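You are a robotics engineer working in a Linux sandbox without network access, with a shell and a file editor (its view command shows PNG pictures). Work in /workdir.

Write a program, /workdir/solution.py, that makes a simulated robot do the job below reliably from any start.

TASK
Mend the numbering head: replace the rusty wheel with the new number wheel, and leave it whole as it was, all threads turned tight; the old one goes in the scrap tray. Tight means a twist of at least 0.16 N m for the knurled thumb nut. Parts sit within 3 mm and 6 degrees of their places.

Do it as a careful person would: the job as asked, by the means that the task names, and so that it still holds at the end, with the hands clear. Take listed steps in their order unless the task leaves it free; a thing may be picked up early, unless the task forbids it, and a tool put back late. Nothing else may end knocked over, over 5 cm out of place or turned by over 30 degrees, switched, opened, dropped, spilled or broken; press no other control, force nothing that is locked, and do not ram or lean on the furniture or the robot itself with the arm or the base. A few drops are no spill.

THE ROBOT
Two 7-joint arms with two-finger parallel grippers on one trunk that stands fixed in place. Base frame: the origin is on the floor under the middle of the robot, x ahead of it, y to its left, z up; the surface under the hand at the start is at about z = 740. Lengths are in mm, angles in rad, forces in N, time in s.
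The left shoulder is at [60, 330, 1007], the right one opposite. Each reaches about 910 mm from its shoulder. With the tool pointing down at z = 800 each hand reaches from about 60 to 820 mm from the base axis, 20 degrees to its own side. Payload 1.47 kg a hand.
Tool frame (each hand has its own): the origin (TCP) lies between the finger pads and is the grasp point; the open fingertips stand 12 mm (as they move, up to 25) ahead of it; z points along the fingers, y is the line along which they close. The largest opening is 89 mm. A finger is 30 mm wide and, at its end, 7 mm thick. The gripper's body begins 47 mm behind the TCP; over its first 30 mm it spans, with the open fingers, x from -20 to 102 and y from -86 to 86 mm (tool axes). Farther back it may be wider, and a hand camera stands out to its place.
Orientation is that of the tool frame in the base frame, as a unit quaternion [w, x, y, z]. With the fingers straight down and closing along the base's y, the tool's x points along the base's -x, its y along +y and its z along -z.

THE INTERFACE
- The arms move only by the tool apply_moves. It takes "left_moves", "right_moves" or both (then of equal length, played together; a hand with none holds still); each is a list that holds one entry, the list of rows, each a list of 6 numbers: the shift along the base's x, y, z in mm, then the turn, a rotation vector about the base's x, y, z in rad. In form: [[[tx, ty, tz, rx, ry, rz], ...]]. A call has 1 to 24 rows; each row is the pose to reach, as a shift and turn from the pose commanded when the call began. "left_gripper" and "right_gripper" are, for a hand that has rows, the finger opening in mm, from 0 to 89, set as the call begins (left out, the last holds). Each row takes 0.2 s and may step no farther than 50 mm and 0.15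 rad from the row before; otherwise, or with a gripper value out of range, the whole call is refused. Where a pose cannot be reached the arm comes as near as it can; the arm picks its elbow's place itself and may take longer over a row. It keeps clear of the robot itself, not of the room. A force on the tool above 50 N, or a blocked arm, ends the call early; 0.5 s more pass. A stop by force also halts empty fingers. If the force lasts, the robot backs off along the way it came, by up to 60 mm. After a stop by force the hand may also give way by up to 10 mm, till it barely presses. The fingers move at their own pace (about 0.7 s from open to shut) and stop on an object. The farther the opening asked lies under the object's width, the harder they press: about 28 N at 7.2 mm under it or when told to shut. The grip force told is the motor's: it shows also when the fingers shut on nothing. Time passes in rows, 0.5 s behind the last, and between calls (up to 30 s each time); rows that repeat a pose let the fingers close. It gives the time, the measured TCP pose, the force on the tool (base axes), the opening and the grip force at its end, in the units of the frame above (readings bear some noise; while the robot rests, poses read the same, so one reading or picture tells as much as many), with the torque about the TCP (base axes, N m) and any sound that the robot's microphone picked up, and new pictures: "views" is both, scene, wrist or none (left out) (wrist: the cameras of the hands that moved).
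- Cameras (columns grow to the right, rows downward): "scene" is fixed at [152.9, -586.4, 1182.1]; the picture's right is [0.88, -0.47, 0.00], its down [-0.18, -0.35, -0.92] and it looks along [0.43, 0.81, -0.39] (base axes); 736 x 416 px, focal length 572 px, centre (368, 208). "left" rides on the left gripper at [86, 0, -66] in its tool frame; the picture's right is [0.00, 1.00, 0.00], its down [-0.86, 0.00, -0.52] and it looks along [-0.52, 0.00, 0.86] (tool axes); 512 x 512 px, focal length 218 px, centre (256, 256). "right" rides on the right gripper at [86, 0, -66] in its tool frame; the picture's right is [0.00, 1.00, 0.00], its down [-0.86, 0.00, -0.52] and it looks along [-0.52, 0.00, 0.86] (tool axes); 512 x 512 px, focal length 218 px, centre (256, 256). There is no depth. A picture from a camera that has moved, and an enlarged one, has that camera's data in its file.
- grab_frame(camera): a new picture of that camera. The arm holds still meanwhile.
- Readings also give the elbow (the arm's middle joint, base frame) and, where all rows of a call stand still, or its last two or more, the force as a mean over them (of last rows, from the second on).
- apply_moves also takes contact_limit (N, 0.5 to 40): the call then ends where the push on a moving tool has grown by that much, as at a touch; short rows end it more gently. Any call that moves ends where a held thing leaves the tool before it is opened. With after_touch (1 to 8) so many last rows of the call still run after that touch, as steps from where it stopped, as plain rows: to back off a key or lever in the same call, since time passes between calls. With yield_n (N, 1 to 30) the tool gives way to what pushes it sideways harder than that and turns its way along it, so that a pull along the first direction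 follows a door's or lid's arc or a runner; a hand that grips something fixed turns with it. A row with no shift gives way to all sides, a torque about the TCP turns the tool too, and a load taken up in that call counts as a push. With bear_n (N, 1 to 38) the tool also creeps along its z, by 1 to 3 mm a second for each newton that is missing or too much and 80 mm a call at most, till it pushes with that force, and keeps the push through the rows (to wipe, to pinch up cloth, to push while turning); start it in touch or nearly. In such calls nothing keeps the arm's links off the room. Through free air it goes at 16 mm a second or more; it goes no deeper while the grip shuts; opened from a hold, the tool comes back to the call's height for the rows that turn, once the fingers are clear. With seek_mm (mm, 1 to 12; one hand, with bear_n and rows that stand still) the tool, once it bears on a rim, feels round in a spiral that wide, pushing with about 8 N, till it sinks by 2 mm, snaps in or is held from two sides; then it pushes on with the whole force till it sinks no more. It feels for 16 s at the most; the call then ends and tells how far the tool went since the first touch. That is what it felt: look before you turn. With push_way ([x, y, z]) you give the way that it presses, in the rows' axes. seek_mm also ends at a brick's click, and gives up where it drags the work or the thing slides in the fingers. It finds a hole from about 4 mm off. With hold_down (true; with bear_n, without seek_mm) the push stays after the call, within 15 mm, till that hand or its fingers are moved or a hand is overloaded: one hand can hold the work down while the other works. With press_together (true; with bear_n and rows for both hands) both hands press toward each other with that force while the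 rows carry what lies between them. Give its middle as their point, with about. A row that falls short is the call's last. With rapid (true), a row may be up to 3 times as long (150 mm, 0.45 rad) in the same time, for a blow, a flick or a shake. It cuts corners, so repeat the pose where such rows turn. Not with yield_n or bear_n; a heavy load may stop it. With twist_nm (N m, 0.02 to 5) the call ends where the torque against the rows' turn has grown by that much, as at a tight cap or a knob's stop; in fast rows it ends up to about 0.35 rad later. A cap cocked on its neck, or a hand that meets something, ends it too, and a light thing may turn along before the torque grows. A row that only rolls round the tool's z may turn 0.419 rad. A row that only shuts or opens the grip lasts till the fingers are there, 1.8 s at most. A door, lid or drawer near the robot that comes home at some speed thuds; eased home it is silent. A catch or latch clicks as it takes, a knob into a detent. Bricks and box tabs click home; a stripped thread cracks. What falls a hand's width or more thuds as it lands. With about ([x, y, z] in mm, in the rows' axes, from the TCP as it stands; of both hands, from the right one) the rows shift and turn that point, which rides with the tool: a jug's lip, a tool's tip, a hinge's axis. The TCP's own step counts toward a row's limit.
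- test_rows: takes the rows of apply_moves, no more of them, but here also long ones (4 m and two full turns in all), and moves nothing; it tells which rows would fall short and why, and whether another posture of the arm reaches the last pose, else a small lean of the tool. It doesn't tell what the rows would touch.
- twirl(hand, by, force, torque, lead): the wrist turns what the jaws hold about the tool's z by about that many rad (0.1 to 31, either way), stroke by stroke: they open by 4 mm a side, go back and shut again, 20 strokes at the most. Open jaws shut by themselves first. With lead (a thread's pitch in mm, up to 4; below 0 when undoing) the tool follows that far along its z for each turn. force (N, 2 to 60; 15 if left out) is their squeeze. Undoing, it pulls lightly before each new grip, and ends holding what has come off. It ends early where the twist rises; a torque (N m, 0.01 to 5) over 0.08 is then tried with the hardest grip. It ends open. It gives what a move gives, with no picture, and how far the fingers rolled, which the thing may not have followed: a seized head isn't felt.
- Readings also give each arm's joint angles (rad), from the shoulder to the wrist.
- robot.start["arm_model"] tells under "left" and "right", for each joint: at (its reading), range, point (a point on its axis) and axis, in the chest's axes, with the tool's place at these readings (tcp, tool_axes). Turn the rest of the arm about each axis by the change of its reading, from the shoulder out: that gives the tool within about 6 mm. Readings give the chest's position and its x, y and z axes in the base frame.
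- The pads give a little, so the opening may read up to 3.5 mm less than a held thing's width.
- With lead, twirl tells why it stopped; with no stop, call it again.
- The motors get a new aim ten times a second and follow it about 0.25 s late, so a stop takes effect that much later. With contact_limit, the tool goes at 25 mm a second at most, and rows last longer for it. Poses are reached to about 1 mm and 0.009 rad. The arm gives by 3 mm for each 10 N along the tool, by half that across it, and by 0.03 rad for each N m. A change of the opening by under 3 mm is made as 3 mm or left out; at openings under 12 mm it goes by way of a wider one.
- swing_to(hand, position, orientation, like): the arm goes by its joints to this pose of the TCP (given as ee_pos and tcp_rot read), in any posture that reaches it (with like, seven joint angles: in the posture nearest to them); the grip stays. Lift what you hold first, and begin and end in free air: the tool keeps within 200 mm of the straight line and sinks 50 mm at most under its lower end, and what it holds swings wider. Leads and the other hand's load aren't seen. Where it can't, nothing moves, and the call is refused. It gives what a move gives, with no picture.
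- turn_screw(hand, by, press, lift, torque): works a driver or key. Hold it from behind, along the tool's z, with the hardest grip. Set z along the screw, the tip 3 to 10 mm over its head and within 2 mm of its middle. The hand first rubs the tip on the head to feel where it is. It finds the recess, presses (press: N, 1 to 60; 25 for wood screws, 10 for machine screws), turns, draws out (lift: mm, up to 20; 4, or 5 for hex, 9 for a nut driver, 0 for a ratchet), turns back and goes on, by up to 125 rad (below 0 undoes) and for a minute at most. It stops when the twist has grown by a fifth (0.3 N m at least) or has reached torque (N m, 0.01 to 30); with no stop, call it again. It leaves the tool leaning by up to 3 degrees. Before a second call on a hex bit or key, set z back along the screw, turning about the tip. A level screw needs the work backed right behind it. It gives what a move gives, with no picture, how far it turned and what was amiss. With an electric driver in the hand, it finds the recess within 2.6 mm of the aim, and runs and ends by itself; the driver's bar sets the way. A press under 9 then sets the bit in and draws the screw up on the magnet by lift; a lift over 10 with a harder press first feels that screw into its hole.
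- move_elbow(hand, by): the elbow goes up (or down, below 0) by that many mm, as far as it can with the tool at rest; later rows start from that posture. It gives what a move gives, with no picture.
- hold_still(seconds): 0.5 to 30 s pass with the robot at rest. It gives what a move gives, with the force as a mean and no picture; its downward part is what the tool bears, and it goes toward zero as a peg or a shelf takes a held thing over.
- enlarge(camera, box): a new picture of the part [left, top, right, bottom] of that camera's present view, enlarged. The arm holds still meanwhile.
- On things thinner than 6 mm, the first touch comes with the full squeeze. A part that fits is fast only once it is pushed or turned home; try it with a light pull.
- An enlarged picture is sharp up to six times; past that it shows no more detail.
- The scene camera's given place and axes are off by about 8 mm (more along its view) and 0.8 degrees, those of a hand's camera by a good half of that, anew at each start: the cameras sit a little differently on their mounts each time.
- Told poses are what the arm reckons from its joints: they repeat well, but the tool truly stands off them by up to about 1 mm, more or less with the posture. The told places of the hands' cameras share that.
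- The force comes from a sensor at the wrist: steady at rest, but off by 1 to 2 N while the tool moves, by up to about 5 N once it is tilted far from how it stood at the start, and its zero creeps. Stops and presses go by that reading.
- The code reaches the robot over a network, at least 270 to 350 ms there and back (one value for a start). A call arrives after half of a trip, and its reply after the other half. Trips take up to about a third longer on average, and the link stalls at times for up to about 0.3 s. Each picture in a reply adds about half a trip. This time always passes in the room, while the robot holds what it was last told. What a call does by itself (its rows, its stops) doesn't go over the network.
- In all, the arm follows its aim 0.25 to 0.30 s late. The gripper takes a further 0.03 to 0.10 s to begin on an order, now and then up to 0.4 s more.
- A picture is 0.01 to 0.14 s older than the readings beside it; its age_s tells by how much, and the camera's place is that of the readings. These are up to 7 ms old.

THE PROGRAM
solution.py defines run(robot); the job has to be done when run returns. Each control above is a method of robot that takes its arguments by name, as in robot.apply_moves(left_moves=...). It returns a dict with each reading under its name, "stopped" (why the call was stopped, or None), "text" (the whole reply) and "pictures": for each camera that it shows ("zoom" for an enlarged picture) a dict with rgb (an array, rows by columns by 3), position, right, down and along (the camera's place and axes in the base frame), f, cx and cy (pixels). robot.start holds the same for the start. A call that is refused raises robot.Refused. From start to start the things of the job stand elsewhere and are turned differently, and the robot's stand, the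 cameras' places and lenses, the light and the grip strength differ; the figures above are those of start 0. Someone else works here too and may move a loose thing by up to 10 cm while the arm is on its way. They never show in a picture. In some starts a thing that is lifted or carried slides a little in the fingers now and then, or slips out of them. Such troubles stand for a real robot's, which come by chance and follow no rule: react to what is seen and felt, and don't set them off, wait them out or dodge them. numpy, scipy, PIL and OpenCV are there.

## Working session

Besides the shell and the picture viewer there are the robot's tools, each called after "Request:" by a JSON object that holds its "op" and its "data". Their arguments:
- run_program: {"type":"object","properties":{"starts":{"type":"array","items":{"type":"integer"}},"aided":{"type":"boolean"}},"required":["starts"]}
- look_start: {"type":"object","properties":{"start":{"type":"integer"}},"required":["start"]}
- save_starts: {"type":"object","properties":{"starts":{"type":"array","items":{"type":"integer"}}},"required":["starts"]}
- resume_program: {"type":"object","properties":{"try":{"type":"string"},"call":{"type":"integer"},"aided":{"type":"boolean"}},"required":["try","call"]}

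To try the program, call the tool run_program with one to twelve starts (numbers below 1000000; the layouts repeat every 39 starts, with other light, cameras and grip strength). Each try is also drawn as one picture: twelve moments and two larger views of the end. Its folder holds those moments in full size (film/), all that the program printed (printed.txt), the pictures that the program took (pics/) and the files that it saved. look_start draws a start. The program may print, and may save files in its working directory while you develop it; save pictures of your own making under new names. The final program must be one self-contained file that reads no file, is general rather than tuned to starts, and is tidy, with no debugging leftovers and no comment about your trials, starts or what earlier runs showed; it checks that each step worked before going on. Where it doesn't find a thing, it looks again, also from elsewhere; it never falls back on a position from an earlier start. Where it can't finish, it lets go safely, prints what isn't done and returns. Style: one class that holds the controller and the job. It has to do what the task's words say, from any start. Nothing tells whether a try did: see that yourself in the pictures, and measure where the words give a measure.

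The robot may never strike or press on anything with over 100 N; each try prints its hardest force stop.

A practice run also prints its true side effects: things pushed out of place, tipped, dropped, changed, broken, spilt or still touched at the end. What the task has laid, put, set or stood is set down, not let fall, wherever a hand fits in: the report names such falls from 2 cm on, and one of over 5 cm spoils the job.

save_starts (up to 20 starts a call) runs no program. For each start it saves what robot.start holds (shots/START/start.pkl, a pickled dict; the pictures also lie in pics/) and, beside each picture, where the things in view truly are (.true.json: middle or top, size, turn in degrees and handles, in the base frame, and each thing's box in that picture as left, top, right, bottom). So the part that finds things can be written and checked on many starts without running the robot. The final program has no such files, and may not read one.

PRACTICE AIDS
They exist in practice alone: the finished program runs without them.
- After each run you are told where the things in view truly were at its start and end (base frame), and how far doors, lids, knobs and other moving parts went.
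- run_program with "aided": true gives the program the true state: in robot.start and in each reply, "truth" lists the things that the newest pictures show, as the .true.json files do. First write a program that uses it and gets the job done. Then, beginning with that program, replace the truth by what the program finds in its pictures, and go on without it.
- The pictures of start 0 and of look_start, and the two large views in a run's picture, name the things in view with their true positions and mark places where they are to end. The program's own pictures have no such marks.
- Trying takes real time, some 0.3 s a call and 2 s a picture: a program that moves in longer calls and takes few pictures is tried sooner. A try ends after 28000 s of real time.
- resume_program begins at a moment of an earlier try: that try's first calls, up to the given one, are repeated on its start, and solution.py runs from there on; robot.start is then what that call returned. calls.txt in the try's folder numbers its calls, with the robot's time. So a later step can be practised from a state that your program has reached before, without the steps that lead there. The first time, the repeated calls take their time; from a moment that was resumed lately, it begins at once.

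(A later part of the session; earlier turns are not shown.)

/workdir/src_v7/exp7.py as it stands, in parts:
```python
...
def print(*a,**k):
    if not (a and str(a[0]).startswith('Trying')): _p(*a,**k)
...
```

```bash
cd /workdir && sed -n 420,840p src/job.py
```

```text
        seat = raised(self.head.pose, part.seat)
        view = self.look_at(hand, part.kind, raised(seat, 8), 25)
        guesses = [raised(seat, lift) @ pose(yaw=turn) for turn in part.kind.turns
                   if turn < DIGIT_ANGLE for lift in np.arange(0, SHAFT_TIP + 2 - part.seat, 4)]
        found = best_fit(view, part.kind, guesses, ON_SHAFT, 0.45)
        if found is None and part.dropped:
            found = recognise(view, part.kind, raised(seat, 8), 30, ASKEW, 0.7)
        part.on_shaft = found is not None and found[2, 3] > seat[2, 3] - 4
        if part.on_shaft:
            self.note(part, found)
            self.read(part, view)
        return part.on_shaft

    def see_turned(self, hand):
        """The topmost part on the shaft, if it is a wheel that has been turned out of line."""
        top = max(self.things, key=lambda thing: thing.seat if thing.on_shaft else 0)
        if top.kind is not WHEEL:
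            return None
        top.pose = raised(self.head.pose, top.seat)
        view = self.look_at(hand, WHEEL, top.pose, 14)
        guesses = [top.pose @ pose(yaw=turn) for turn in WHEEL.turns]
        found = best_fit(view, WHEEL, guesses, ON_SHAFT, 0.45)
        if found is not None:
            self.note(top, found)
            self.read(top, view)
        return top if abs(yaw_of(inv(self.head.pose) @ top.pose)) > 0.07 else None

    def see_held(self, hand):
        """Measures how the held part lies in the fingers; False if it isn't seen there."""
        part = hand.part
        view = self.look_at(hand, part.kind, part.pose, 16)
        guesses = [raised(part.pose, -slid) @ pose(yaw=turn)
                   for turn in part.kind.turns if turn < DIGIT_ANGLE for slid in (0, 4)]
        found = best_fit(view, part.shape, guesses, IN_HAND, 0.5)
        if found is not None:
            self.note(part, found)
            self.read(part, view)
            hand.grip = inv(self.where(hand)) @ part.pose
        return found is not None

    # ------------------------------------------------------------ getting to know the work place

    def survey(self):
        """Finds the things of the job, and maps where the table is bare."""
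        views = []
        for hand in sorted(self.hands, key=lambda hand: hand.side * hand.aim[1, 3]):
            lookout = pose((520, hand.side * 210, self.table + HIGH_UP))
            if not self.swing(hand, lookout):
                self.cross(hand, lookout)
        for hand in self.hands:
            view = self.look(hand)
            red, blue, _ = tints(view, plane([520, hand.side * 100, self.table], (130, 250), 8), 2)
            hand.tint = view.tint = np.add(hand.tint, [np.median(red), np.median(blue)])
            views.append(view)
        missing = [thing for thing in self.things
                   if not any(self.sight(hand, thing) for hand in self.hands)]
        for thing in missing:
            self.search(thing, self.hands[0])
        bare = np.zeros(self.ground.shape[:2], bool)
        for view in views:
            red, blue, light = tints(view, self.ground, 2)
            bare |= table_top(red, blue) & (light > 45)
            eye = view.camera[:3, 3]
            rays = (eye - self.ground) / (eye[2] - self.table)
            for at, shape in self.solids():
                for z in np.linspace(0, shape.box[3], 5):
                    behind = carry(inv(at), self.ground + z * rays)
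                    bare |= outside(shape.box, behind, shape.round) < 18
        self.bare = cv2.morphologyEx(bare.astype(np.uint8), cv2.MORPH_CLOSE, np.ones((5, 5))) > 0

    def choose_worker(self):
        """The hand that works on the head: it has to reach it, and better the rest too."""
        def cost(hand):
            beyond = sum(self.spare(hand, raised(thing.pose, 25)) < 10
                         for thing in (self.tray, self.new))
            return self.strain(hand, raised(self.head.pose, SHAFT_TIP)) + 3 * beyond, \
                -self.spare(hand, self.head.pose)

        self.worker = min(self.hands, key=cost)

    def picture_head(self, hand, at):
        """From a pose: the told camera and the head as seen by it, if it faces the known way."""
        self.travel(hand, at, 89)
        view = self.look(hand, carry(self.head.pose, 60 * UP), 95)
        found = recognise(view, HEAD, self.head.pose, 45, ROUGH, 0.7)
        if found is None or abs(yaw_of(inv(self.head.pose) @ found)) > 0.5:
            return None
        return Record(hand=hand, camera=view.camera, head=found)

    def calibrate(self):
        """Finds how the cameras truly sit: the head stands level, and stays put as a hand turns."""
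        for attempt in range(4):
            self.choose_worker()
            hand, helper = self.worker, self.other(self.worker)
            above = raised(self.head.pose, TRAVEL_HEIGHT + 15 * attempt)
            afar = self.within_reach(helper, raised(above, 50))
            shots = [self.picture_head(helper, self.with_wrist(helper, afar, -2.85))]
            inward = -hand.side * math.copysign(1, self.wrist(hand, above))
            shots += [self.picture_head(hand, above @ pose(yaw=inward * turn))
                      for turn in (0, 1.1, 2.2)]
            front, shots = shots[1], [shot for shot in shots if shot]
            if front and sum(shot.hand is hand for shot in shots) > 1 and self.reconcile(shots):
                self.head.pose = pose(self.head.pose[:3, 3], yaw_of(front.head))
                self.head.kind = STAND
                return
            self.search(self.head, hand)
        raise RuntimeError("the pictures of the head don't agree")

    def reconcile(self, shots):
        """Solves for the cameras' errors and the head's place; False if the shots disagree."""
        turns, equations, values = {}, [], []
        for shot in shots:
            axes = shot.camera[:3, :3]
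            turn = turns.setdefault(shot.hand.name, pose(tilt=-tilt_of(shot.head) @ axes))
            nut = carry(shot.camera @ turn @ inv(shot.camera) @ shot.head, NUT_TOP * UP)
            equations.append(np.hstack([-axes * (hand is shot.hand) for hand in self.hands]
                                       + [np.eye(3, 2)]))
            values.append(nut - (self.table + NUT_TOP) * UP)
        equations, values = np.vstack(equations), np.concatenate(values)
        answer = np.linalg.lstsq(equations, values, rcond=None)[0]
        if abs(equations @ answer - values).max() > 1.5 or abs(answer[:6]).max() > 30:
            return False
        for hand, shift in zip(self.hands, (answer[:3], answer[3:6])):
            hand.fix = pose(shift) @ turns.get(hand.name, np.eye(4))
        self.head.pose = pose((*answer[6:], self.table))
        return True

    def feel_height(self):
        """Touches the nut's top with shut fingers, which tells the height of all else."""
        hand = self.worker
        touch = pose(carry(self.head.pose, (NUT_TOP + FINGERTIP) * UP), yaw_of(hand.aim))
        self.travel(hand, touch, 0)
        self.wait(hand, rows=4)
        for _ in range(3):
            self.go(hand, raised(touch, -15), contact_limit=5)
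            self.go(hand, raised(hand.aim, -2.8))
            if self.where(hand)[2, 3] > hand.aim[2, 3] + 1.6:
                error = self.where(hand)[2, 3] - touch[2, 3]
                self.table += error
                for thing in self.things:
                    thing.pose = raised(thing.pose, error)
                for each in self.hands:
                    each.fix = pose(error * each.mount[2, :3]) @ each.fix
                self.rise(hand)
                return
        raise RuntimeError("the nut can't be felt where it is seen")

    def list_parts(self):
        """The parts that have to come off, from the nut down to the rusty wheel."""
        hand = self.worker
        angle, z = np.meshgrid(np.linspace(-0.5, 0.5, 9), np.linspace(3, 8, 4))
        rim = np.dstack([-21 * np.cos(angle), 21 * np.sin(angle), z])
        seats = STACK_FOOT + WHEEL_HEIGHT * np.arange(WHEELS)[::-1]
        for back in (0, 30, 60):
            self.travel(hand, self.head.pose @ pose((-back, 0, 0)), 56)
            view = self.look(hand, carry(self.head.pose, 65 * UP), 55)
            shares = [rust(*tints(view, carry(self.head.pose, rim + seat * UP), 0.5)[:2]).mean()
                      for seat in seats]
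            if max(shares) > 0.15:
                break
        else:
            raise RuntimeError("no rusty wheel is to be seen in the head")
        rusty = int(np.argmax(shares))
        self.new.seat = seats[rusty]
        parts = [self.make_thing("thumb nut", NUT, NUT_FOOT),
                 self.make_thing("end plate", PLATE, PLATE_FOOT),
                 *(self.make_thing("number wheel", WHEEL, seat) for seat in seats)]
        parts[2 + rusty] = self.make_thing("rusty wheel", RUSTY, seats[rusty])
        for part in parts:
            part.pose = raised(self.head.pose, part.seat)
        self.things += parts
        return [part for part in parts if part.seat >= self.new.seat]

    # ------------------------------------------------------------ room to work in

    def solids(self, but=None):
        """The poses and shapes of what stands on the table."""
        return [(self.head.pose, COLUMN)] + [(thing.pose, thing.shape) for thing in self.things
                                             if thing is not but and not thing.on_shaft]

    def heights(self, but):
        """A map of how high things stand; what isn't known as bare table counts as tall."""
        heights = np.where(self.bare, 0, 400)
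        for at, shape in self.solids(but):
            covered = outside(shape.box, carry(inv(at), self.ground), shape.round) < 0
            heights = np.maximum(heights, covered * shape.box[3])
        return heights

    def cells(self, points):
        """Where some points lie in a map of the table."""
        cells = np.rint((points[:, :2] - self.ground[0, 0, :2]) / self.cell).astype(int)
        return tuple(np.clip(cells, 0, np.array(self.bare.shape) - 1).T)

    def distance_to(self, mask):
        return cv2.distanceTransform(np.uint8(~mask), cv2.DIST_L2, 5) * self.cell

    def best_pose(self, part, choices, shut=False):
        """Of some (hand, pose, cost), the hand and pose that cost least, counting what is near."""
        points = {width: hand_points(0, 0) if shut else hand_points(width, PLAY)
                  for width in (part.shape.width, PLATE_LENGTH)}
        solids, room = self.solids(part), self.distance_to(~self.bare)

        def cost(choice):
            hand, at, extra = choice
            placed = carry(at, points[self.span(part, at)])
            gaps = np.array([gap_to(*solid, placed) for solid in solids])
            overlap = np.maximum([*3 - gaps, self.table - placed[:, 2].min()], 0).sum()
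            unknown = np.mean(ramp(room[self.cells(placed)], 20, 0) ** 2)
            return (extra + 2 * ramp(gaps, 15, 3).sum() + 12 * overlap + 600 * unknown
                    + self.strain(hand, at) + 0.4 * abs(self.wrist_turn(hand, at)))

        best = min(choices, key=cost)
        return best[0], best[1], cost(best)

    def free_spot(self, part, hands):
        """A fresh place on the bare table, near the head, where these hands can get at a part."""
        def away(point):
            return norm(self.ground[..., :2] - point[:2], axis=2)

        heights = self.heights(part)
        lacks = [125 - self.distance_to(heights > 60), 4 * (80 - self.distance_to(heights > 0)),
                 380 - self.ground[..., 0]]
        lacks += [4 * (70 - away(at[:3, 3])) for at in part.spots[-2:]]
        for hand in hands:
            lacks += [3 * (away(hand.shoulder) - 610), 340 - away(hand.shoulder),
                      3 * (-130 - hand.side * self.ground[..., 1])]
        lacks += [0.2 * (220 - away(twin.pose[:3, 3])) for twin in self.things
                  if twin is not part and twin.kind is part.kind and not twin.on_shaft]
        cost = np.maximum(lacks, 0).sum(axis=0) + 0.1 * away(self.head.pose[:3, 3])
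        return level(pose(self.ground[np.unravel_index(cost.argmin(), cost.shape)]), self.table)

    def turning_place(self, hand):
        """A place on the table with room for the hand to lean far over, toward its arm."""
        room = self.distance_to((self.heights(hand.part) > 0) & (self.ground[..., 0] > 340))
        track = np.outer(np.arange(-80, 281, 40), [1, 0, 0])
        foot = level(pose(hand.shoulder), self.table)
        places = [foot @ pose(yaw=bearing) @ pose((far, 0, 0), math.pi + turn)
                  for bearing, far, turn in product(np.arange(-15, 16) * 0.06, (500, 480),
                                                    (0, -0.3, 0.3, -0.6, 0.6))]

        def cost(at):
            lack = np.maximum(125 - room[self.cells(carry(at, track))], 0)
            return norm(lack) + 20 * abs(self.wrist(hand, at)) + 0.03 * apart(at, hand.aim)

        return min(places, key=cost)

    # ------------------------------------------------------------ taking and setting down

    @staticmethod
    def grasps(part):
        """The hand poses that hold a part by two parallel faces, with enough of them covered."""
        yaws = (np.arange(10) + 0.5) * DIGIT_ANGLE if part.shape.round else (0, math.pi)
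        depths = (0, -0.55 * part.shape.box[3]) if part.shape.quarters == 1 else (0,)
        holds = product([0], yaws, depths)
        if part.kind is PLATE:
            deeper = shortfall(PLATE_LENGTH) - shortfall(PLATE.width)
            holds = [*product((-13, 15, 43), yaws, depths),
                     *product([15], (math.pi / 2, -math.pi / 2), [deeper])]
        corners = [(shift + np.sign(lean) * (abs(lean) < SAFE_LEAN) * FINGER_WIDTH / 2, lean)
                   for shift, lean in product((0, -6, 6, -11, 11), (0, *LEANS, *-LEANS))]
        return [part.pose @ pose((spot, 0, 0), yaw)
                @ leaning((x, 0, part.shape.grip_height - FINGERTIP), lean) @ pose(-deeper * UP)
                for (spot, yaw, deeper), (x, lean) in product(holds, corners) if x * lean < 4.5]

    @staticmethod
    def is_square(part, grip):
        """Whether a part held like this can be mounted or stood up without a new grasp."""
        any_turn = part.shape.round and (part.shape is not WHEEL or not part.oriented)
        return ((any_turn or abs(yaw_of(grip)) < 0.6 * DIGIT_ANGLE) and norm(tilt_of(grip)) < 0.06
                and abs(grip[0, 3]) < max(part.shape.box[1:3]) / 2)

    def choose_grasp(self, part, wanted, looks=()):
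        """A hand and a grasp for a loose part; one that needs a second grasp later costs more.

        looks: where a hand has hovered. It moves on while digits are unread, and else stays.
        """
        choices = []
        for at in self.grasps(part):
            square, lean = self.is_square(part, inv(at) @ part.pose), norm(tilt_of(at))
            aside, _, above = (inv(at) @ self.middle(part))[:3, 3]
            cost = 40 * lean + 400 * max(lean - SAFE_LEAN, 0)
            cost += 0.4 * abs(aside) + 0.2 * abs(above + part.shape.grip_height)
            turns = [norm(row_between(before, at)[3:]) for before in looks]
            if part.shape is WHEEL and not part.oriented:
                cost += 6 * sum(turn < 1 for turn in turns)
            elif turns and turns[-1] < 0.1:
                cost -= 3 * (len(looks) - 1)
            cost += 30 * sum(apart(before, at) < 8 and abs(yaw_of(inv(before) @ at)) < 0.3
                             for before in self.blocked)
            choices += [(hand, at, cost + 10 * (not square or hand is not wanted))
                        for hand in self.hands]
        hand, at, cost = self.best_pose(part, choices)
        if cost == math.inf:
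            raise RuntimeError(f"the {part.name} is out of reach")
        return hand, at, cost

    def descend(self, hand, part, goal, leeway):
        if self.lower(hand, goal) > leeway:
            self.blocked.append(goal)
            raise InterruptedError(f"the hand met something on its way to the {part.name}")

    def grip(self, hand, part, grasp):
        """Goes down over a part, shuts the fingers and checks that they hold it and no more."""
        width = self.span(part, grasp)
        self.descend(hand, part, grasp, 2.5)
        self.wait(hand, 0)
        if self.opening(hand) > width + 1:
            self.wait(hand, rows=3)
        if not -3.5 < self.opening(hand) - width < 2.3:
            self.blocked.append(grasp)
            self.wait(hand, np.clip(self.opening(hand) + 4, width + PLAY, 89))
            raise InterruptedError(f"the fingers missed the {part.name}")
        self.hold(hand, part)

    def hold(self, hand, part):
        """Notes how a part lies in the fingers, which have drawn it to their middle."""
        aside = (inv(self.where(hand)) @ self.middle(part))[1, 3]
        hand.part, hand.grip = part, pose((0, -aside, 0)) @ inv(self.where(hand)) @ part.pose

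    def lift(self, hand):
        """Lifts a loose part; beside the stack, first away from it so that it hooks no wheel."""
        if gap_to(self.head.pose, COLUMN, outline(hand.part.shape, hand.part.pose)) < 3:
            away = row_between(self.head.pose, self.middle(hand.part))[:2]
            self.go(hand, pose((*10 * away / norm(away), 4)) @ hand.aim)
        self.rise(hand)

    def way_out(self, part):
        """The shift along the ground that brings a part most into the open."""
        points, middle = outline(part.shape, part.pose, 4), self.middle(part)
        solids, room = self.solids(part), self.distance_to(~self.bare)

        def cost(shift):
            gaps = np.array([[gap_to(*solid, points + share * shift) for solid in solids]
                             for share in np.linspace(0.1, 1, 10)])
            fall = self.ground_under(middle) - self.ground_under(pose(1.3 * shift) @ middle)
            return (np.maximum(-gaps, 0).sum() / 10 + ramp(gaps[-1], 25, 0).sum() + abs(fall)
                    + 3 * ramp(room[self.cells(points + shift)], 60, 0).mean())

        return min(np.vstack([ring_edge(far, 0, 72)[:, :3] for far in (25, 50)]), key=cost)

    def drag_free(self, part):
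        """Slides a part into the open under shut fingers; False if they don't get down to it."""
        top = carry(self.middle(part), part.shape.box[3] * UP) + FINGERTIP * UP
        choices = [(hand, pose(top, k * math.tau / 24) @ pose((x, 0, 0)), 0.3 * abs(x))
                   for hand, k, x in product(self.hands, range(24), (0, -8, 8, -16, 16))]
        hand, press, cost = self.best_pose(part, choices, shut=True)
        if cost == math.inf:
            return False
        self.travel(hand, press, 0)
        if self.lower(hand, raised(press, -4), 5) > 10 + self.slant(part) / 2:
            self.rise(hand)
            return False
        self.go(hand, raised(hand.aim, -2.5))
        self.go(hand, pose(self.way_out(part)) @ hand.aim, contact_limit=15)
        self.blocked.clear()
        part.drags += 1
        return True

    def find(self, part, wanted):
        """Looks where a part is now: on the shaft, or else somewhere on the table."""
        if part.on_shaft and self.see_on_shaft(part):
            return
        part.pose = level(part.pose, self.ground_under(part.pose))
        hand, grasp, _ = self.choose_grasp(part, wanted)
        self.travel(hand, level(grasp, grasp[2, 3]), 70)
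        self.search(part, hand)
        if part.dropped and apart(part.pose, self.tray.pose) < 130:
            self.sight(hand, self.tray)

    def pick_up(self, part, wanted):
        """Takes a loose part after a last look from just above it, which also reads its digits."""
        looks, may_drag = [], part.dropped
        for _ in range(6):
            hand, grasp, cost = self.choose_grasp(part, wanted, looks)
            cost += 30 * sum(apart(before, grasp) < 30 for before in self.blocked)
            if may_drag and part.shape.quarters != 1 and cost > 80 + 15 * part.drags:
                if self.drag_free(part):
                    raise InterruptedError(f"the {part.name} is hemmed in")
                may_drag = False
            hover = raised(grasp, max(20, part.shape.box[3] + self.slant(part) + 3))
            off = row_between(hand.aim, hover)
            if norm(off[:3]) < 8 and norm(off[3:]) < 0.15:
                self.go(hand, hover)
                self.grip(hand, part, grasp)
                self.lift(hand)
                return hand
            self.travel(hand, hover, self.span(part, grasp) + PLAY)
            self.descend(hand, part, hover, 5)
            view = self.look_at(hand, part.kind, part.pose, 14)
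            enough = 0.72 if norm(tilt_of(part.pose)) < 0.1 else 0.58
            shape, found = identify(view, part.kind, part.pose, 15, ON_TABLE, enough)
            if found is not None:
                part.shape = shape
                self.note(part, found)
                self.read(part, view)
                part.pose = self.settled(part.pose)
            elif not (part.dropped and self.is_hidden(hand, part)):
                self.blocked.append(grasp)
                raise InterruptedError(f"the {part.name} is no longer where it was seen")
            looks.append(hover)
        raise InterruptedError(f"no grasp suits the {part.name}")

    def draw_off(self, hand):
        """Lifts the held part off the shaft, giving way where it binds."""
        part = hand.part
        for _ in range(4):
            if self.go(hand, raised(hand.aim, max(SHAFT_TIP + 5 - self.height(part), 1)),
                       contact_limit=12):
                part.on_shaft = False
                self.rise(hand)
                return
            self.go(hand, pose(GIVE * self.force(hand)) @ hand.aim)
        self.let_go(hand, WIDE_PLAY)
        raise InterruptedError(f"the {part.name} sticks on the shaft")

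    def take_off(self, part):
        """Takes the topmost part off the shaft, with the palm clear of the shaft and the post."""
        hand = self.worker
        tips = carry(self.head.pose, [(0, 0, SHAFT_TIP), (GUIDE_POST, 0, NUT_FOOT)])

        def cost(at):
```

```bash
cd /workdir && sed -n 840,1214p src/job.py
```

```text
        def cost(at):
            if any(x < 28 and z > PALM - 3 for x, _, z in carry(inv(at), tips)):
                return math.inf
            skew = max(abs(yaw_of(inv(self.head.pose) @ at)) - 0.6 * DIGIT_ANGLE, 0)
            return (200 * (skew + norm(tilt_of(at))) + apart(at, self.middle(part))
                    + self.strain(hand, raised(at, 20)) + 0.4 * abs(self.wrist_turn(hand, at)))

        if part.kind is NUT and apart(part.pose, self.head.pose) < 4:
            self.unscrew(hand, part)
        else:
            if norm(tilt_of(part.pose)) < 0.1:
                part.pose = level(part.pose, part.pose[2, 3])
            grasp = min(self.grasps(part), key=cost)
            self.travel(hand, grasp, self.span(part, grasp) + WIDE_PLAY)
            self.go(hand, at_height(grasp, self.table + SHAFT_TIP + 28))
            self.grip(hand, part, grasp)
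        self.draw_off(hand)
        return hand

    def grounded(self, hand, at):
        """A hand pose, raised or lowered so that the held part just stands on the ground."""
        there = at @ hand.grip
        return raised(at, self.ground_under(there) - outline(hand.part.shape, there)[:, 2].min())

    def set_down(self, hand, at):
        """Goes down to a pose till the held part stands, and lets go; False if it met something."""
        part = hand.part
        if not 1 < self.lower(hand, raised(at, -6), 6) < 11:
            self.rise(hand)
            return False
        self.let_go(hand, PLAY)
        part.pose = level(part.pose, self.ground_under(part.pose))
        self.rise(hand)
        return True

    def park(self, hand, wanted=None):
        """Sets the held part on a free spot that the hand which needs it next reaches too."""
        part = hand.part
        for _ in range(3):
            self.see_held(hand)
            spot = self.free_spot(part, (hand, wanted or self.worker))
            part.spots.append(spot)
            turned = self.with_wrist(hand, spot, np.clip(self.wrist(hand, hand.aim), -2.6, 2.6))
            at = turned @ pose(yaw=yaw_of(hand.grip)) @ inv(hand.grip)
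            lean = tilt_of(at) * SAFE_LEAN / max(norm(tilt_of(at)), SAFE_LEAN)
            at = self.grounded(hand, pose(at[:3, 3], yaw_of(at), lean))
            self.travel(hand, at)
            self.go(hand, raised(at, LOW_DOWN), step=30)
            if self.set_down(hand, at):
                return True
        raise RuntimeError(f"there is no room for the {part.name}")

    def tip_over(self, hand, part, edge, beyond):
        """Grips a part anew, to so far beyond an edge of its foot, and tips it over that edge."""
        grasp = edge @ leaning((FINGER_WIDTH * math.cos(MOST_LEAN) - beyond, 0, 1.3), MOST_LEAN)
        tipped = edge @ pose(tilt=(0, -math.pi / 2, 0)) @ inv(edge) @ grasp
        self.let_go(hand, 0.9 * part.kind.width)
        self.go(hand, raised(hand.aim, 5))
        self.go(hand, raised(grasp, 6))
        self.grip(hand, part, grasp)
        self.go(hand, raised(grasp, 18))
        self.go(hand, raised(tipped, 18))
        self.lower(hand, raised(tipped, beyond - 3), 5)

    def stand_up(self, hand):
        """Turns a part that had fallen over the right way up, by quarter turns on the table."""
        part, shape = hand.part, hand.part.shape
        if not self.is_square(part, hand.grip):
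            self.park(hand, hand)
            return
        at = raised(self.turning_place(hand), -hand.grip[2, 3])
        self.travel(hand, at)
        if self.is_twisted(hand):
            self.cross(hand, raised(at, 200))
            self.swing(hand, hand.aim)
            self.cross(hand, at)
        self.see_held(hand)
        if self.lower(hand, raised(at, -6), 6) > 15:
            raise InterruptedError(f"there is no room to turn the {part.name} over")
        edge = level(part.pose, self.table) @ pose(yaw=-yaw_of(hand.grip))
        edge = edge @ pose((shape.box[0], 0, 0))
        if shape.quarters == 2:
            self.tip_over(hand, part, edge, -1.3)
            part.shape, edge = part.kind.fallen[1], edge @ pose((-shape.box[3], 0, 0))
        self.tip_over(hand, part, edge, 3.0)
        self.let_go(hand, PLAY)
        part.shape, part.pose = part.kind, edge @ pose((-part.kind.box[1], 0, 0))
        self.go(hand, raised(hand.aim, 40))
        self.go(hand, raised(part.pose, TRAVEL_HEIGHT))

    def tray_pose(self, part, hands):
        """A hand and a pose that set a wheel in the tray, and the cost of that."""
        places = [self.tray.pose @ pose((x, y, TRAY_FLOOR + part.kind.grip_height), yaw)
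                  for x, y in product((-20, -10, 0, 10, 20), (-12, 0, 12))
                  for yaw in np.arange(12) * math.tau / 12]
        return self.best_pose(part, [
            (hand, at @ pose(tilt=(0, lean, 0)),
             10 * (hand is not self.worker) + 0.1 * apart(at, self.tray.pose) - 60 * lean)
            for hand, at, lean in product(hands, places, (0, -0.2, -0.4))])

    def in_tray(self, part):
        """Whether a part is within the tray's walls and touches its floor."""
        lowest = outline(part.shape, part.pose)[:, 2].min() - self.table
        return self.depth_in(self.tray, part.pose) > 6 and lowest < TRAY_FLOOR + 11

    def see_tray(self, part, hands):
        """Takes the tray's exact pose anew, from above the place for a wheel in it."""
        hand, at, _ = self.tray_pose(part, hands)
        self.travel(hand, raised(at, TRAVEL_HEIGHT))
        self.search(self.tray, hand)

    def tray_is_there(self, hand):
        """Whether what shows of the tray, ahead of the held part, is where the tray was seen."""
        view, points = self.look(hand), plane(TRAY.box[3] * UP, (80, 90), 4)
        placed, beyond = carry(self.tray.pose, points), outside(TRAY.box, points)
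        column, row = np.moveaxis(project(view, placed) / len(view.rgb), -1, 0)
        telling = (0 < column) & (column < 1) & (0 < row) & (row < PART_IN_VIEW) & (abs(beyond) > 6)
        tallies = (red_paint(*tints(view, placed, 1)[:2]) > 0.5) == (beyond < 0)
        return tallies[telling].sum() > 0.93 * telling.sum()

    def carry_low(self, hand, goal):
        """Brings the held part to a low pose, coming down as soon as the way there is clear."""
        back = row_between(goal, hand.aim)[:3] * [1, 1, 0]
        way = [pose(share * back) @ raised(goal, LOW_DOWN / 2) for share in np.linspace(0, 1, 40)]
        costs = np.array([self.best_pose(hand.part, [(hand, at, 0)])[2] for at in way])
        clear = np.cumprod(costs <= np.minimum.accumulate(costs) + 0.6).sum()
        self.travel(hand, way[clear - 1])
        self.go(hand, way[clear - 1], step=30)
        self.go(hand, goal, step=CARRY_STEP)

    def scrap(self, hand):
        """Sets the held wheel down in the tray, or within reach of the hand that can."""
        part = hand.part
        for just_seen in (False, True, True, True):
            wanted, at, cost = self.tray_pose(part, self.hands)
            if cost == math.inf:
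                raise RuntimeError("the scrap tray is out of reach")
            if wanted is not hand:
                _, at, own = self.tray_pose(part, [hand])
                if hand is self.worker or own > cost + 20:
                    self.park(hand, wanted)
                    return False
            self.see_held(hand)
            at = self.grounded(hand, at)
            self.carry_low(hand, raised(at, LOW_DOWN))
            placed = (just_seen or self.tray_is_there(hand)) and self.set_down(hand, at)
            self.see_tray(part, [hand])
            if placed:
                self.search(part, hand)
                return self.in_tray(part)
        return False

    # ------------------------------------------------------------ putting parts on the shaft

    def move_part(self, hand, moves, **options):
        """Runs moves, given as poses in base axes, about the held part's origin."""
        pivot = pose((hand.aim @ hand.grip)[:3, 3])
        return self.play(hand, [row_between(hand.aim, pivot @ move @ inv(pivot) @ hand.aim)
                                for move in moves], **options)

    def wobble(self, hand, push):
        """Rocks the part round, so that its bore's low side hooks over the edge it rests on."""
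        moves = []
        for share in np.arange(1, 21) / 20:
            swell = min(1, 4 * math.sin(math.pi * share))
            way = carry(pose(yaw=2 * math.tau * share), [swell, 0, 0])
            moves.append(pose(-push * way - 1.5 * UP, tilt=0.05 * np.cross(UP, way)))
        self.move_part(hand, moves)

    def slide_on(self, hand, foot, enough):
        """Pushes the held part down the shaft toward a height, till it is near enough."""
        part = hand.part
        for push in (2.5, 2.5, 3.5, 4.5, None):
            self.go(hand, raised(hand.aim, foot - 4 - self.height(part)), contact_limit=7)
            if self.height(part) < foot + enough:
                return
            if push:
                self.wobble(hand, push)
        self.draw_off(hand)
        raise InterruptedError(f"the {part.name} doesn't go down the shaft")

    def mount(self, hand):
        """Puts the held part in its place in the head; True once it is seen to sit right."""
        part = hand.part

        def held_well():
            return self.see_held(hand) and part.oriented and self.is_square(part, hand.grip)

        def seated():
            seat = raised(self.head.pose, part.seat)
            if part.kind is NUT:
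                seat = self.stroke_start(hand, part.seat, -1) @ pose(
                    -NUT.grip_height * UP, yaw_of(hand.grip))
            return seat @ inv(hand.grip)

        if not (hand is self.worker and held_well()):
            self.park(hand)
            return False
        self.travel(hand, seated())
        self.see_head(hand)
        turned = self.see_turned(hand)
        if turned:
            self.park(hand)
            self.bring(turned, self.mount)
        if turned or not held_well():
            return False
        self.go(hand, raised(seated(), SHAFT_TIP + 5 - part.seat))
        part.on_shaft = True
        if part.kind is NUT:
            self.start_thread(hand)
            self.screw_down(hand, part)
        else:
            self.slide_on(hand, max(part.seat, SHAFT_TIP - PALM - part.kind.grip_height), 5)
            self.let_go(hand, WIDE_PLAY)
        if not self.see_on_shaft(part):
            return False
        off = row_between(raised(self.head.pose, part.seat), part.pose)
        return abs(off[2]) < 1.5 and norm(off[3:5]) < 0.06 and (
            part.kind is NUT or abs(off[5]) < 0.055)

    # ------------------------------------------------------------ the nut

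    def stroke_start(self, hand, foot, way):
        """The pose that grips the nut with room for a stroke; way is 1 to undo, -1 to tighten."""
        return self.with_wrist(hand, raised(self.head.pose, foot + NUT.grip_height),
                               -way * hand.side * STROKE / 2)

    def roll(self, hand, angle, lead=0.0, step=ROLL_STEP, opening=None, **options):
        """Rolls the hand about its axis, after its fingers have moved; False at a stop."""
        turns = np.linspace(0, angle, math.ceil(abs(angle) / step - 1e-6) + 1)
        axis = hand.aim[:3, 2]
        return self.play(hand, [[0, 0, lead * turn, *turn * axis] for turn in turns], opening,
                         **options)

    def wind_back(self, hand, nut, way):
        """Lets the nut go and turns back for the next stroke."""
        hand.part = None
        start = self.stroke_start(hand, self.height(nut), way)
        self.roll(hand, self.wrist_turn(hand, start), opening=NUT.width + PLAY)
        if norm(row_between(hand.aim, start) * [1, 1, 1, 60, 60, 10]) > 0.7:
            self.go(hand, start)

    def is_loose(self, hand):
        """Pulls lightly at the gripped nut: True if it comes along."""
        rest = at_height(hand.aim, self.where(hand)[2, 3])
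        self.play(hand, [row_between(hand.aim, raised(rest, 2.8))] * 2)
        if self.where(hand)[2, 3] > rest[2, 3] + 1.3:
            return True
        self.go(hand, rest)
        return False

    def unscrew(self, hand, nut):
        """Turns the nut, stroke by stroke, till it is off its thread, and keeps hold of it."""
        start = self.stroke_start(hand, self.height(nut), 1)
        self.travel(hand, start, NUT.width + WIDE_PLAY)
        self.grip(hand, nut, start)
        for stroke in range(16):
            self.roll(hand, STROKE, THREAD_LEAD)
            if self.is_loose(hand):
                self.thread = self.thread or stroke * STROKE
                return
            self.wind_back(hand, nut, 1)
            self.wait(hand, 0)
            self.hold(hand, nut)
        raise RuntimeError("the nut doesn't come off")

    def start_thread(self, hand):
        """Sets the nut on the shaft and turns it about its own axis till the thread has it."""
        self.slide_on(hand, SHAFT_TIP - 5, 2.5)
        for press in (1.2, 0):
            moves = [pose((THREAD_LEAD * turn - press) * UP, turn)
                     for turn in np.linspace(0, -STROKE / 2, 21)]
            if not self.move_part(hand, moves, twist_nm=0.14):
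                self.let_go(hand, WIDE_PLAY)
                raise InterruptedError("the nut binds at the start of its thread")
        if self.is_loose(hand):
            self.draw_off(hand)
            raise InterruptedError("the nut hasn't found its thread")

    def screw_down(self, hand, nut):
        """Runs the nut down its thread, slowly toward the end, and tightens it."""
        quick = 0.88 * self.thread - STROKE
        for _ in range(16):
            nut.pose = at_height(nut.pose, self.table + max(self.height(nut), nut.seat))
            self.wind_back(hand, nut, -1)
            self.wait(hand, 0)
            self.hold(hand, nut)
            left, free = STROKE, True
            while free and left > 0.1:
                most, step = (quick, ROLL_STEP) if quick > 1 else (1.38, 0.06)
                angle = min(left, most)
                free = self.roll(hand, -angle, THREAD_LEAD, step, twist_nm=0.1)
                left, quick = left - angle, quick - angle
            if not free and self.tighten(hand, nut):
                return
        raise RuntimeError("the nut doesn't get tight")

    def tighten(self, hand, nut):
        """Grips the nut anew and twists it in small steps; True if it stood the twist."""
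        hand.part = None
        back = 0.8 if hand.side * self.wrist(hand, hand.aim) < 1.5 else 0
        self.roll(hand, back, opening=NUT.width + PLAY)
        self.wait(hand, rows=4)
        idle, most = self.twist(hand), 0.0
        self.wait(hand, 0)
        self.hold(hand, nut)
        for _ in range(22):
            self.play(hand, [[0, 0, 0, 0, 0, -0.035]] * 4)
            most = max(most, self.twist(hand) - idle)
            if most >= TWIST_AIM:
                break
        self.let_go(hand, WIDE_PLAY)
        return most >= TWIST_TIGHT

    # ------------------------------------------------------------ the job

    def bring(self, part, deliver):
        """Takes a part and delivers it, again and again till that has worked."""
        trouble = f"the {part.name} doesn't end up in its place"
        for _ in range(16):
            try:
                wanted = self.tray_pose(part, self.hands)[0] if part.kind is RUSTY else self.worker
                hand = next((hand for hand in self.hands if hand.part is part), None)
                if hand is None:
                    self.find(part, wanted)
                    if part.kind is RUSTY and self.in_tray(part):
                        print("The rusty wheel has fallen into the tray, and stays there.")
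                        return
                    hand = self.take_off(part) if part.on_shaft else self.pick_up(part, wanted)
                if part.shape.quarters and part.kind is not RUSTY:
                    self.stand_up(hand)
                elif deliver(hand):
                    return
            except InterruptedError as setback:
                trouble = str(setback)
                print(f"Setback: {trouble}.")
        raise RuntimeError(trouble)

    def mend(self):
        self.survey()
        self.calibrate()
        self.feel_height()
        *above, rusty = self.list_parts()
        self.see_tray(rusty, self.hands)
        stages = ([(part, self.park) for part in above], [(rusty, self.scrap)],
                  [(self.new, self.mount)], [(part, self.mount) for part in reversed(above)])
        for stage in stages:
            for part, deliver in stage:
                self.bring(part, deliver)
            self.to_do.pop(0)

    def withdraw(self, hand):
        """Leaves what the hand holds on the shaft or on the table, and goes aside."""
        if hand.part and hand.part.on_shaft:
            self.let_go(hand, WIDE_PLAY)
        elif hand.part:
            self.park(hand)
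        self.rest(hand)

    def run(self):
        troubles = (RuntimeError, InterruptedError, self.robot.Refused)
        try:
            self.mend()
            print("The head is mended and its nut is tight; the rusty wheel is in the scrap tray.")
        except troubles as trouble:
            print(f"Stopped: {trouble}. Not done: {'; '.join(self.to_do)}.")
        for hand in self.hands * 2:
            try:
                self.withdraw(hand)
            except troubles as trouble:
                print(f"While the {hand.name} hand was being cleared: {trouble}.")


def run(robot):
    Mender(robot).run()
```

```bash
cd /workdir && cut -c1-150 runs/050_start195063/calls.txt | sed -n 1,8p; grep -n -i -E "stop|left the" runs/050_start195063/calls.txt | cut -c1-170 | head -40
```

```text
1 1.9 s swing_to
2 3.6 s swing_to
3 4.0 s grab_frame
4 4.6 s grab_frame
5 5.2 s grab_frame
6 6.0 s enlarge
7 7.7 s grab_frame
8 8.5 s enlarge
```

View /workdir/runs/050_start195063/film.png

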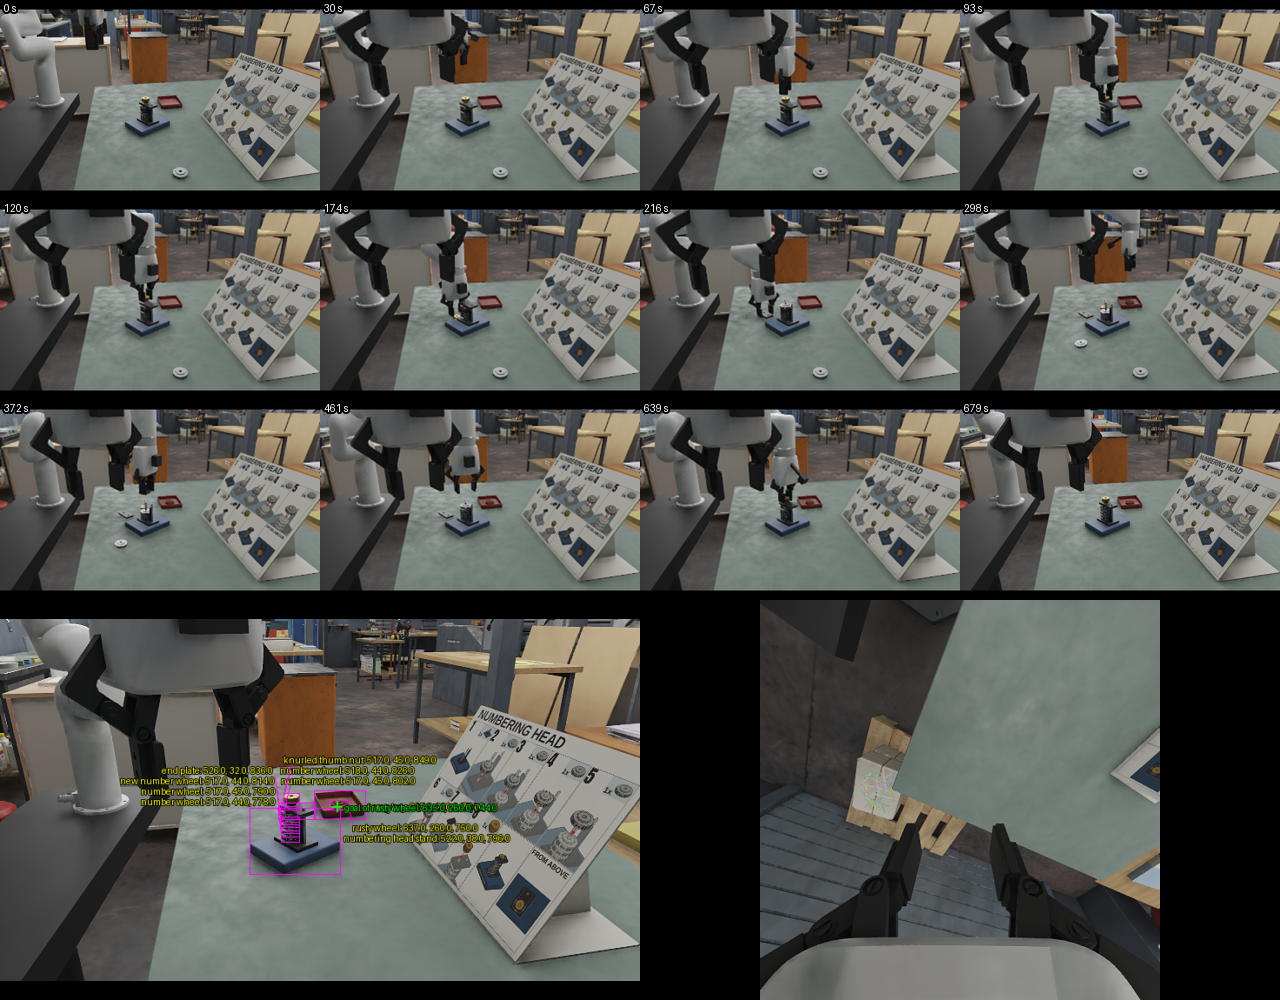

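```bash
cd /workdir && cat tools/sheet.py; cat tools/pics.py; cat tools/keep.sh; bash tools/keep.sh 050 2>&1 | tail -2; ls runs/050_start195063/pics | grep png | tr '\n' ' '; echo; awk '{printf "%s:%s:%s ", $1,$2,substr($4,1,3)}' runs/050_start195063/calls.txt | cut -c1-5000
```

```text
"""sheet.py out run from to [size]: contact sheet of a try's enlarged pictures between two times"""
import sys,glob,cv2,numpy as np
out,run,a,b=sys.argv[1:5]; S=int(sys.argv[5]) if len(sys.argv)>5 else 120
T={int(l.split()[0]):float(l.split()[1]) for l in open(f'/workdir/runs/{run}/calls.txt')}
ims=[]
for f in sorted(glob.glob(f'/workdir/runs/{run}/pics/*.png')):
    n=int(f.split('/')[-1].split('_')[0])
    if float(a)<=T.get(n,0)<=float(b):
        im=cv2.resize(cv2.imread(f),(S,S),interpolation=cv2.INTER_AREA); cv2.putText(im,f'{n} {T.get(n,0):.0f}s',(2,12),0,0.42,(0,255,255),1); ims.append(im)
C=1320//S
ims+=[np.zeros((S,S,3),np.uint8)]*(-len(ims)%C)
cv2.imwrite(f'/workdir/view/{out}.png',np.vstack([np.hstack(ims[i:i+C]) for i in range(0,len(ims),C)]))
"""views from a try's pics folder"""
import json,glob
from vw import *
def pic(f):
    j=json.load(open(f.replace('.png','.json'))); j['rgb']=cv2.imread(f)[...,::-1]; return j
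def pview(f,tint=(0,0)):
    j=pic(f); return make_view(j,told_camera(j),tint)
def ptint(f,side):
    r,b,_=tints(pview(f),plane([520,side*100,740],(130,250),8),2); return np.median(r),np.median(b)
#!/bin/bash
# keep.sh 009 : copy logs and views of a try
for d in /workdir/runs/$1_start*; do s=${d##*start}; mkdir -p /workdir/data/r/$1_$s; cp $d/log.txt $d/views.pkl /workdir/data/r/$1_$s/ 2>/dev/null; done
000_left.png 000_right.png 000_scene.png 003_left.png 004_right.png 005_left.png 007_zoom.png 008_left.png 009_zoom.png 010_left.png 011_zoom.png 015_zoom.png 021_zoom.png 024_zoom.png 026_zoom.png 036_zoom.png 038_left.png 039_zoom.png 042_zoom.png 043_zoom.png 098_zoom.png 103_left.png 104_zoom.png 108_zoom.png 113_zoom.png 122_zoom.png 123_zoom.png 131_zoom.png 140_zoom.png 141_zoom.png 151_zoom.png 152_zoom.png 160_zoom.png 168_zoom.png 169_zoom.png 177_zoom.png 182_left.png 187_left.png 188_zoom.png 189_left.png 190_zoom.png 194_right.png 195_zoom.png 199_zoom.png 204_zoom.png 215_left.png 217_zoom.png 220_zoom.png 225_zoom.png 228_zoom.png 229_zoom.png 230_zoom.png 241_zoom.png 242_zoom.png 245_left.png 246_zoom.png 250_zoom.png 255_zoom.png 257_zoom.png 258_zoom.png 259_zoom.png 273_zoom.png 274_zoom.png 276_left.png 277_zoom.png 280_zoom.png 285_zoom.png 288_zoom.png 289_zoom.png 290_zoom.png 296_zoom.png 297_zoom.png 299_left.png 300_zoom.png 303_zoom.png 309_zoom.png 311_zoom.png 312_zoom.png 369_zoom.png 370_zoom.png 
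1:1.9:swi 2:3.6:swi 3:4.0:gra 4:4.6:gra 5:5.2:gra 6:6.0:enl 7:7.7:gra 8:8.5:enl 9:9.1:gra 10:9.8:enl 11:16.4:app 12:19.3:app 13:19.7:enl 14:24.7:app 15:29.7:app 16:33.0:app 17:33.4:enl 18:36.9:app 19:37.3:enl 20:40.9:app 21:41.2:enl 22:43.9:app 23:45.7:app 24:47.9:app 25:49.0:app 26:50.3:app 27:54.4:app 28:54.7:enl 29:57.2:app 30:57.6:gra 31:58.3:enl 32:60.8:app 33:61.2:enl 34:61.8:enl 35:67.0:app 36:71.9:app 37:73.2:app 38:75.5:app 39:77.1:app 40:81.0:app 41:82.3:app 42:83.5:app 43:88.0:app 44:89.3:app 45:93.2:app 46:94.5:app 47:95.7:app 48:99.9:app 49:101.2:app 50:105.1:app 51:106.5:app 52:107.5:app 53:111.6:app 54:112.7:app 55:114.2:app 56:118.2:app 57:119.5:app 58:120.7:app 59:124.8:app 60:126.1:app 61:130.0:app 62:131.4:app 63:132.5:app 64:136.8:app 65:138.2:app 66:142.1:app 67:143.4:app 68:144.5:app 69:148.6:app 70:149.7:app 71:151.1:app 72:155.0:app 73:156.3:app 74:157.4:app 75:158.7:app 76:159.1:enl 77:161.5:app 78:163.0:app 79:164.8:app 80:165.2:gra 81:166.0:enl 82:168.0:app 83:173.7:app 84:174.0:enl 85:175.7:app 86:177.4:app 87:178.8:app 88:180.9:app 89:181.4:enl 90:184.1:app 91:185.8:app 92:188.5:app 93:189.8:app 94:191.9:app 95:193.8:app 96:194.2:enl 97:194.9:enl 98:197.2:app 99:198.5:app 100:200.4:app 101:202.3:app 102:204.2:app 103:205.3:app 104:205.7:enl 105:209.1:app 106:210.8:app 107:213.4:app 108:214.8:app 109:216.1:app 110:218.2:app 111:220.0:app 112:220.4:enl 113:221.1:enl 114:224.3:app 115:225.4:app 116:227.7:app 117:229.7:app 118:232.1:app 119:233.4:app 120:235.2:app 121:236.2:app 122:236.7:enl 123:237.4:enl 124:240.9:app 125:242.2:app 126:244.5:app 127:245.9:app 128:248.3:app 129:249.6:app 130:250.0:enl 131:253.7:app 132:255.4:app 133:258.0:app 134:259.3:app 135:261.5:app 136:263.4:app 137:263.8:enl 138:264.4:enl 139:268.2:app 140:269.3:app 141:272.1:app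 142:273.9:app 143:276.8:app 144:278.1:app 145:278.7:enl 146:282.8:app 147:285.2:app 148:287.2:app 149:287.6:gra 150:290.5:app 151:292.6:app 152:294.7:app 153:295.9:app 154:296.3:gra 155:297.1:enl 156:297.7:gra 157:298.4:enl 158:302.2:app 159:304.5:app 160:304.9:gra 161:305.5:enl 162:308.7:app 163:314.4:app 164:314.7:enl 165:316.2:app 166:318.0:app 167:319.9:app 168:321.9:app 169:322.3:enl 170:327.8:app 171:328.9:app 172:330.6:app 173:333.2:app 174:334.6:app 175:336.7:app 176:340.8:app 177:346.5:app 178:350.6:app 179:351.0:gra 180:351.6:enl 181:353.4:app 182:359.3:app 183:359.6:enl 184:361.2:app 185:362.9:app 186:364.9:app 187:367.8:app 188:368.2:enl 189:372.2:app 190:372.6:enl 191:373.2:enl 192:373.9:enl 193:375.5:app 194:377.2:app 195:382.1:app 196:383.8:app 197:388.7:app 198:391.3:app 199:392.6:app 200:394.1:app 201:395.3:app 202:395.6:enl 203:396.3:enl 204:403.6:app 205:407.6:app 206:408.1:gra 207:409.3:enl 208:414.5:app 209:421.0:app 210:421.5:enl 211:423.0:app 212:424.7:app 213:426.6:app 214:428.6:app 215:429.0:enl 216:432.5:app 217:432.8:enl 218:433.5:enl 219:434.2:enl 220:435.9:app 221:437.5:app 222:442.4:app 223:444.2:app 224:449.1:app 225:450.8:app 226:455.8:app 227:457.4:app 228:458.8:app 229:460.3:app 230:461.4:app 231:461.8:enl 232:462.4:enl 233:465.7:app 234:466.1:gra 235:467.1:enl 236:469.7:app 237:475.4:app 238:475.7:enl 239:477.5:app 240:479.3:app 241:481.0:app 242:483.1:app 243:483.5:enl 244:486.8:app 245:487.2:enl 246:487.8:enl 247:488.5:enl 248:490.1:app 249:492.1:app 250:493.8:app 251:495.3:app 252:496.4:app 253:496.8:enl 254:497.4:enl 255:499.7:app 256:500.1:gra 257:501.0:enl 258:502.9:app 259:508.5:app 260:508.9:enl 261:510.5:app 262:512.2:app 263:513.5:app 264:515.7:app 265:516.0:enl 266:519.1:app 267:519.5:enl 268:520.0:enl 269:521.4:app 270:523.1:app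 271:528.2:app 272:533.3:app 273:534.6:app 274:535.7:app 275:539.8:app 276:540.9:app 277:542.2:app 278:547.8:app 279:552.0:app 280:553.6:app 281:558.3:app 282:562.5:app 283:563.7:app 284:569.3:app 285:573.4:app 286:574.6:app 287:575.9:app 288:581.4:app 289:585.5:app 290:587.1:app 291:589.0:app 292:594.7:app 293:600.4:app 294:605.9:app 295:610.1:app 296:611.2:app 297:612.7:app 298:618.8:app 299:624.5:app 300:629.4:app 301:631.1:app 302:632.8:app 303:634.2:app 304:635.9:app 305:637.6:app 306:639.3:app 307:641.0:app 308:642.7:app 309:644.4:app 310:646.1:app 311:647.9:app 312:649.6:app 313:651.3:app 314:653.0:app 315:654.7:app 316:656.4:app 317:658.1:app 318:659.4:app 319:660.8:app 320:665.4:app 321:665.7:enl 322:666.4:enl 323:671.5:app 324:676.5:app 325:679.0:app 
```

```bash
cd /workdir && cat > tools/sheet2.py <<'E'
"""sheet2.py out run size n n n: contact sheet of chosen pictures of a try"""
import sys,glob,cv2,numpy as np
out,run,S=sys.argv[1],sys.argv[2],int(sys.argv[3])
ims=[]
for n in sys.argv[4:]:
    f=glob.glob(f'/workdir/runs/{run}/pics/{int(n):03d}_*.png')[0]
    im=cv2.resize(cv2.imread(f),(S,S),interpolation=cv2.INTER_AREA); cv2.putText(im,n,(2,14),0,0.5,(0,255,255),1); ims.append(im)
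C=1320//S
ims+=[np.zeros((S,S,3),np.uint8)]*(-len(ims)%C)
cv2.imwrite(f'/workdir/view/{out}.png',np.vstack([np.hstack(ims[i:i+C]) for i in range(0,len(ims),C)]))
E
python3 tools/sheet2.py f63a 050_start195063 330 36 230 242 258 259 274 289 370
```

```text
(no output)
```

View /workdir/view/f63a.png

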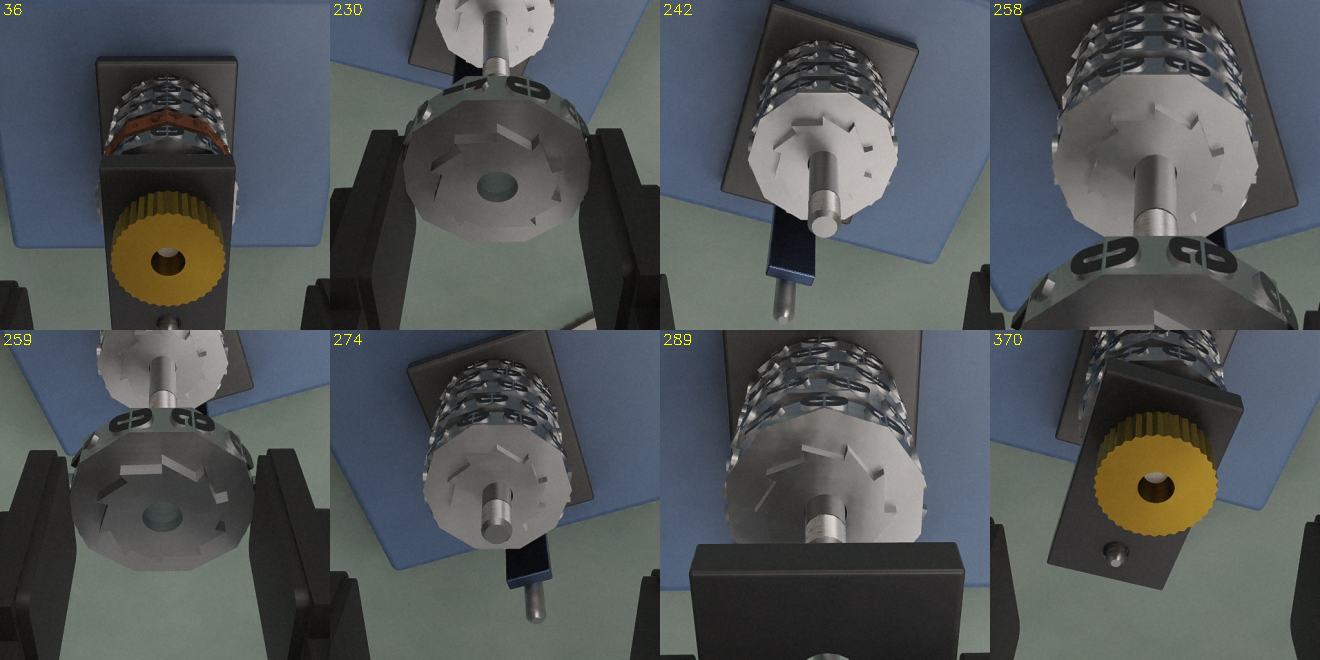

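```bash
cd /workdir
cat > probe.py <<'E'
def run(robot):
    r = robot.start
    print(r["text"][:700])
    r = robot.grab_frame(camera="scene")
    for t in r["truth"]:
        print(t)
E
cp probe.py solution.py
```

```text
(no output)
```

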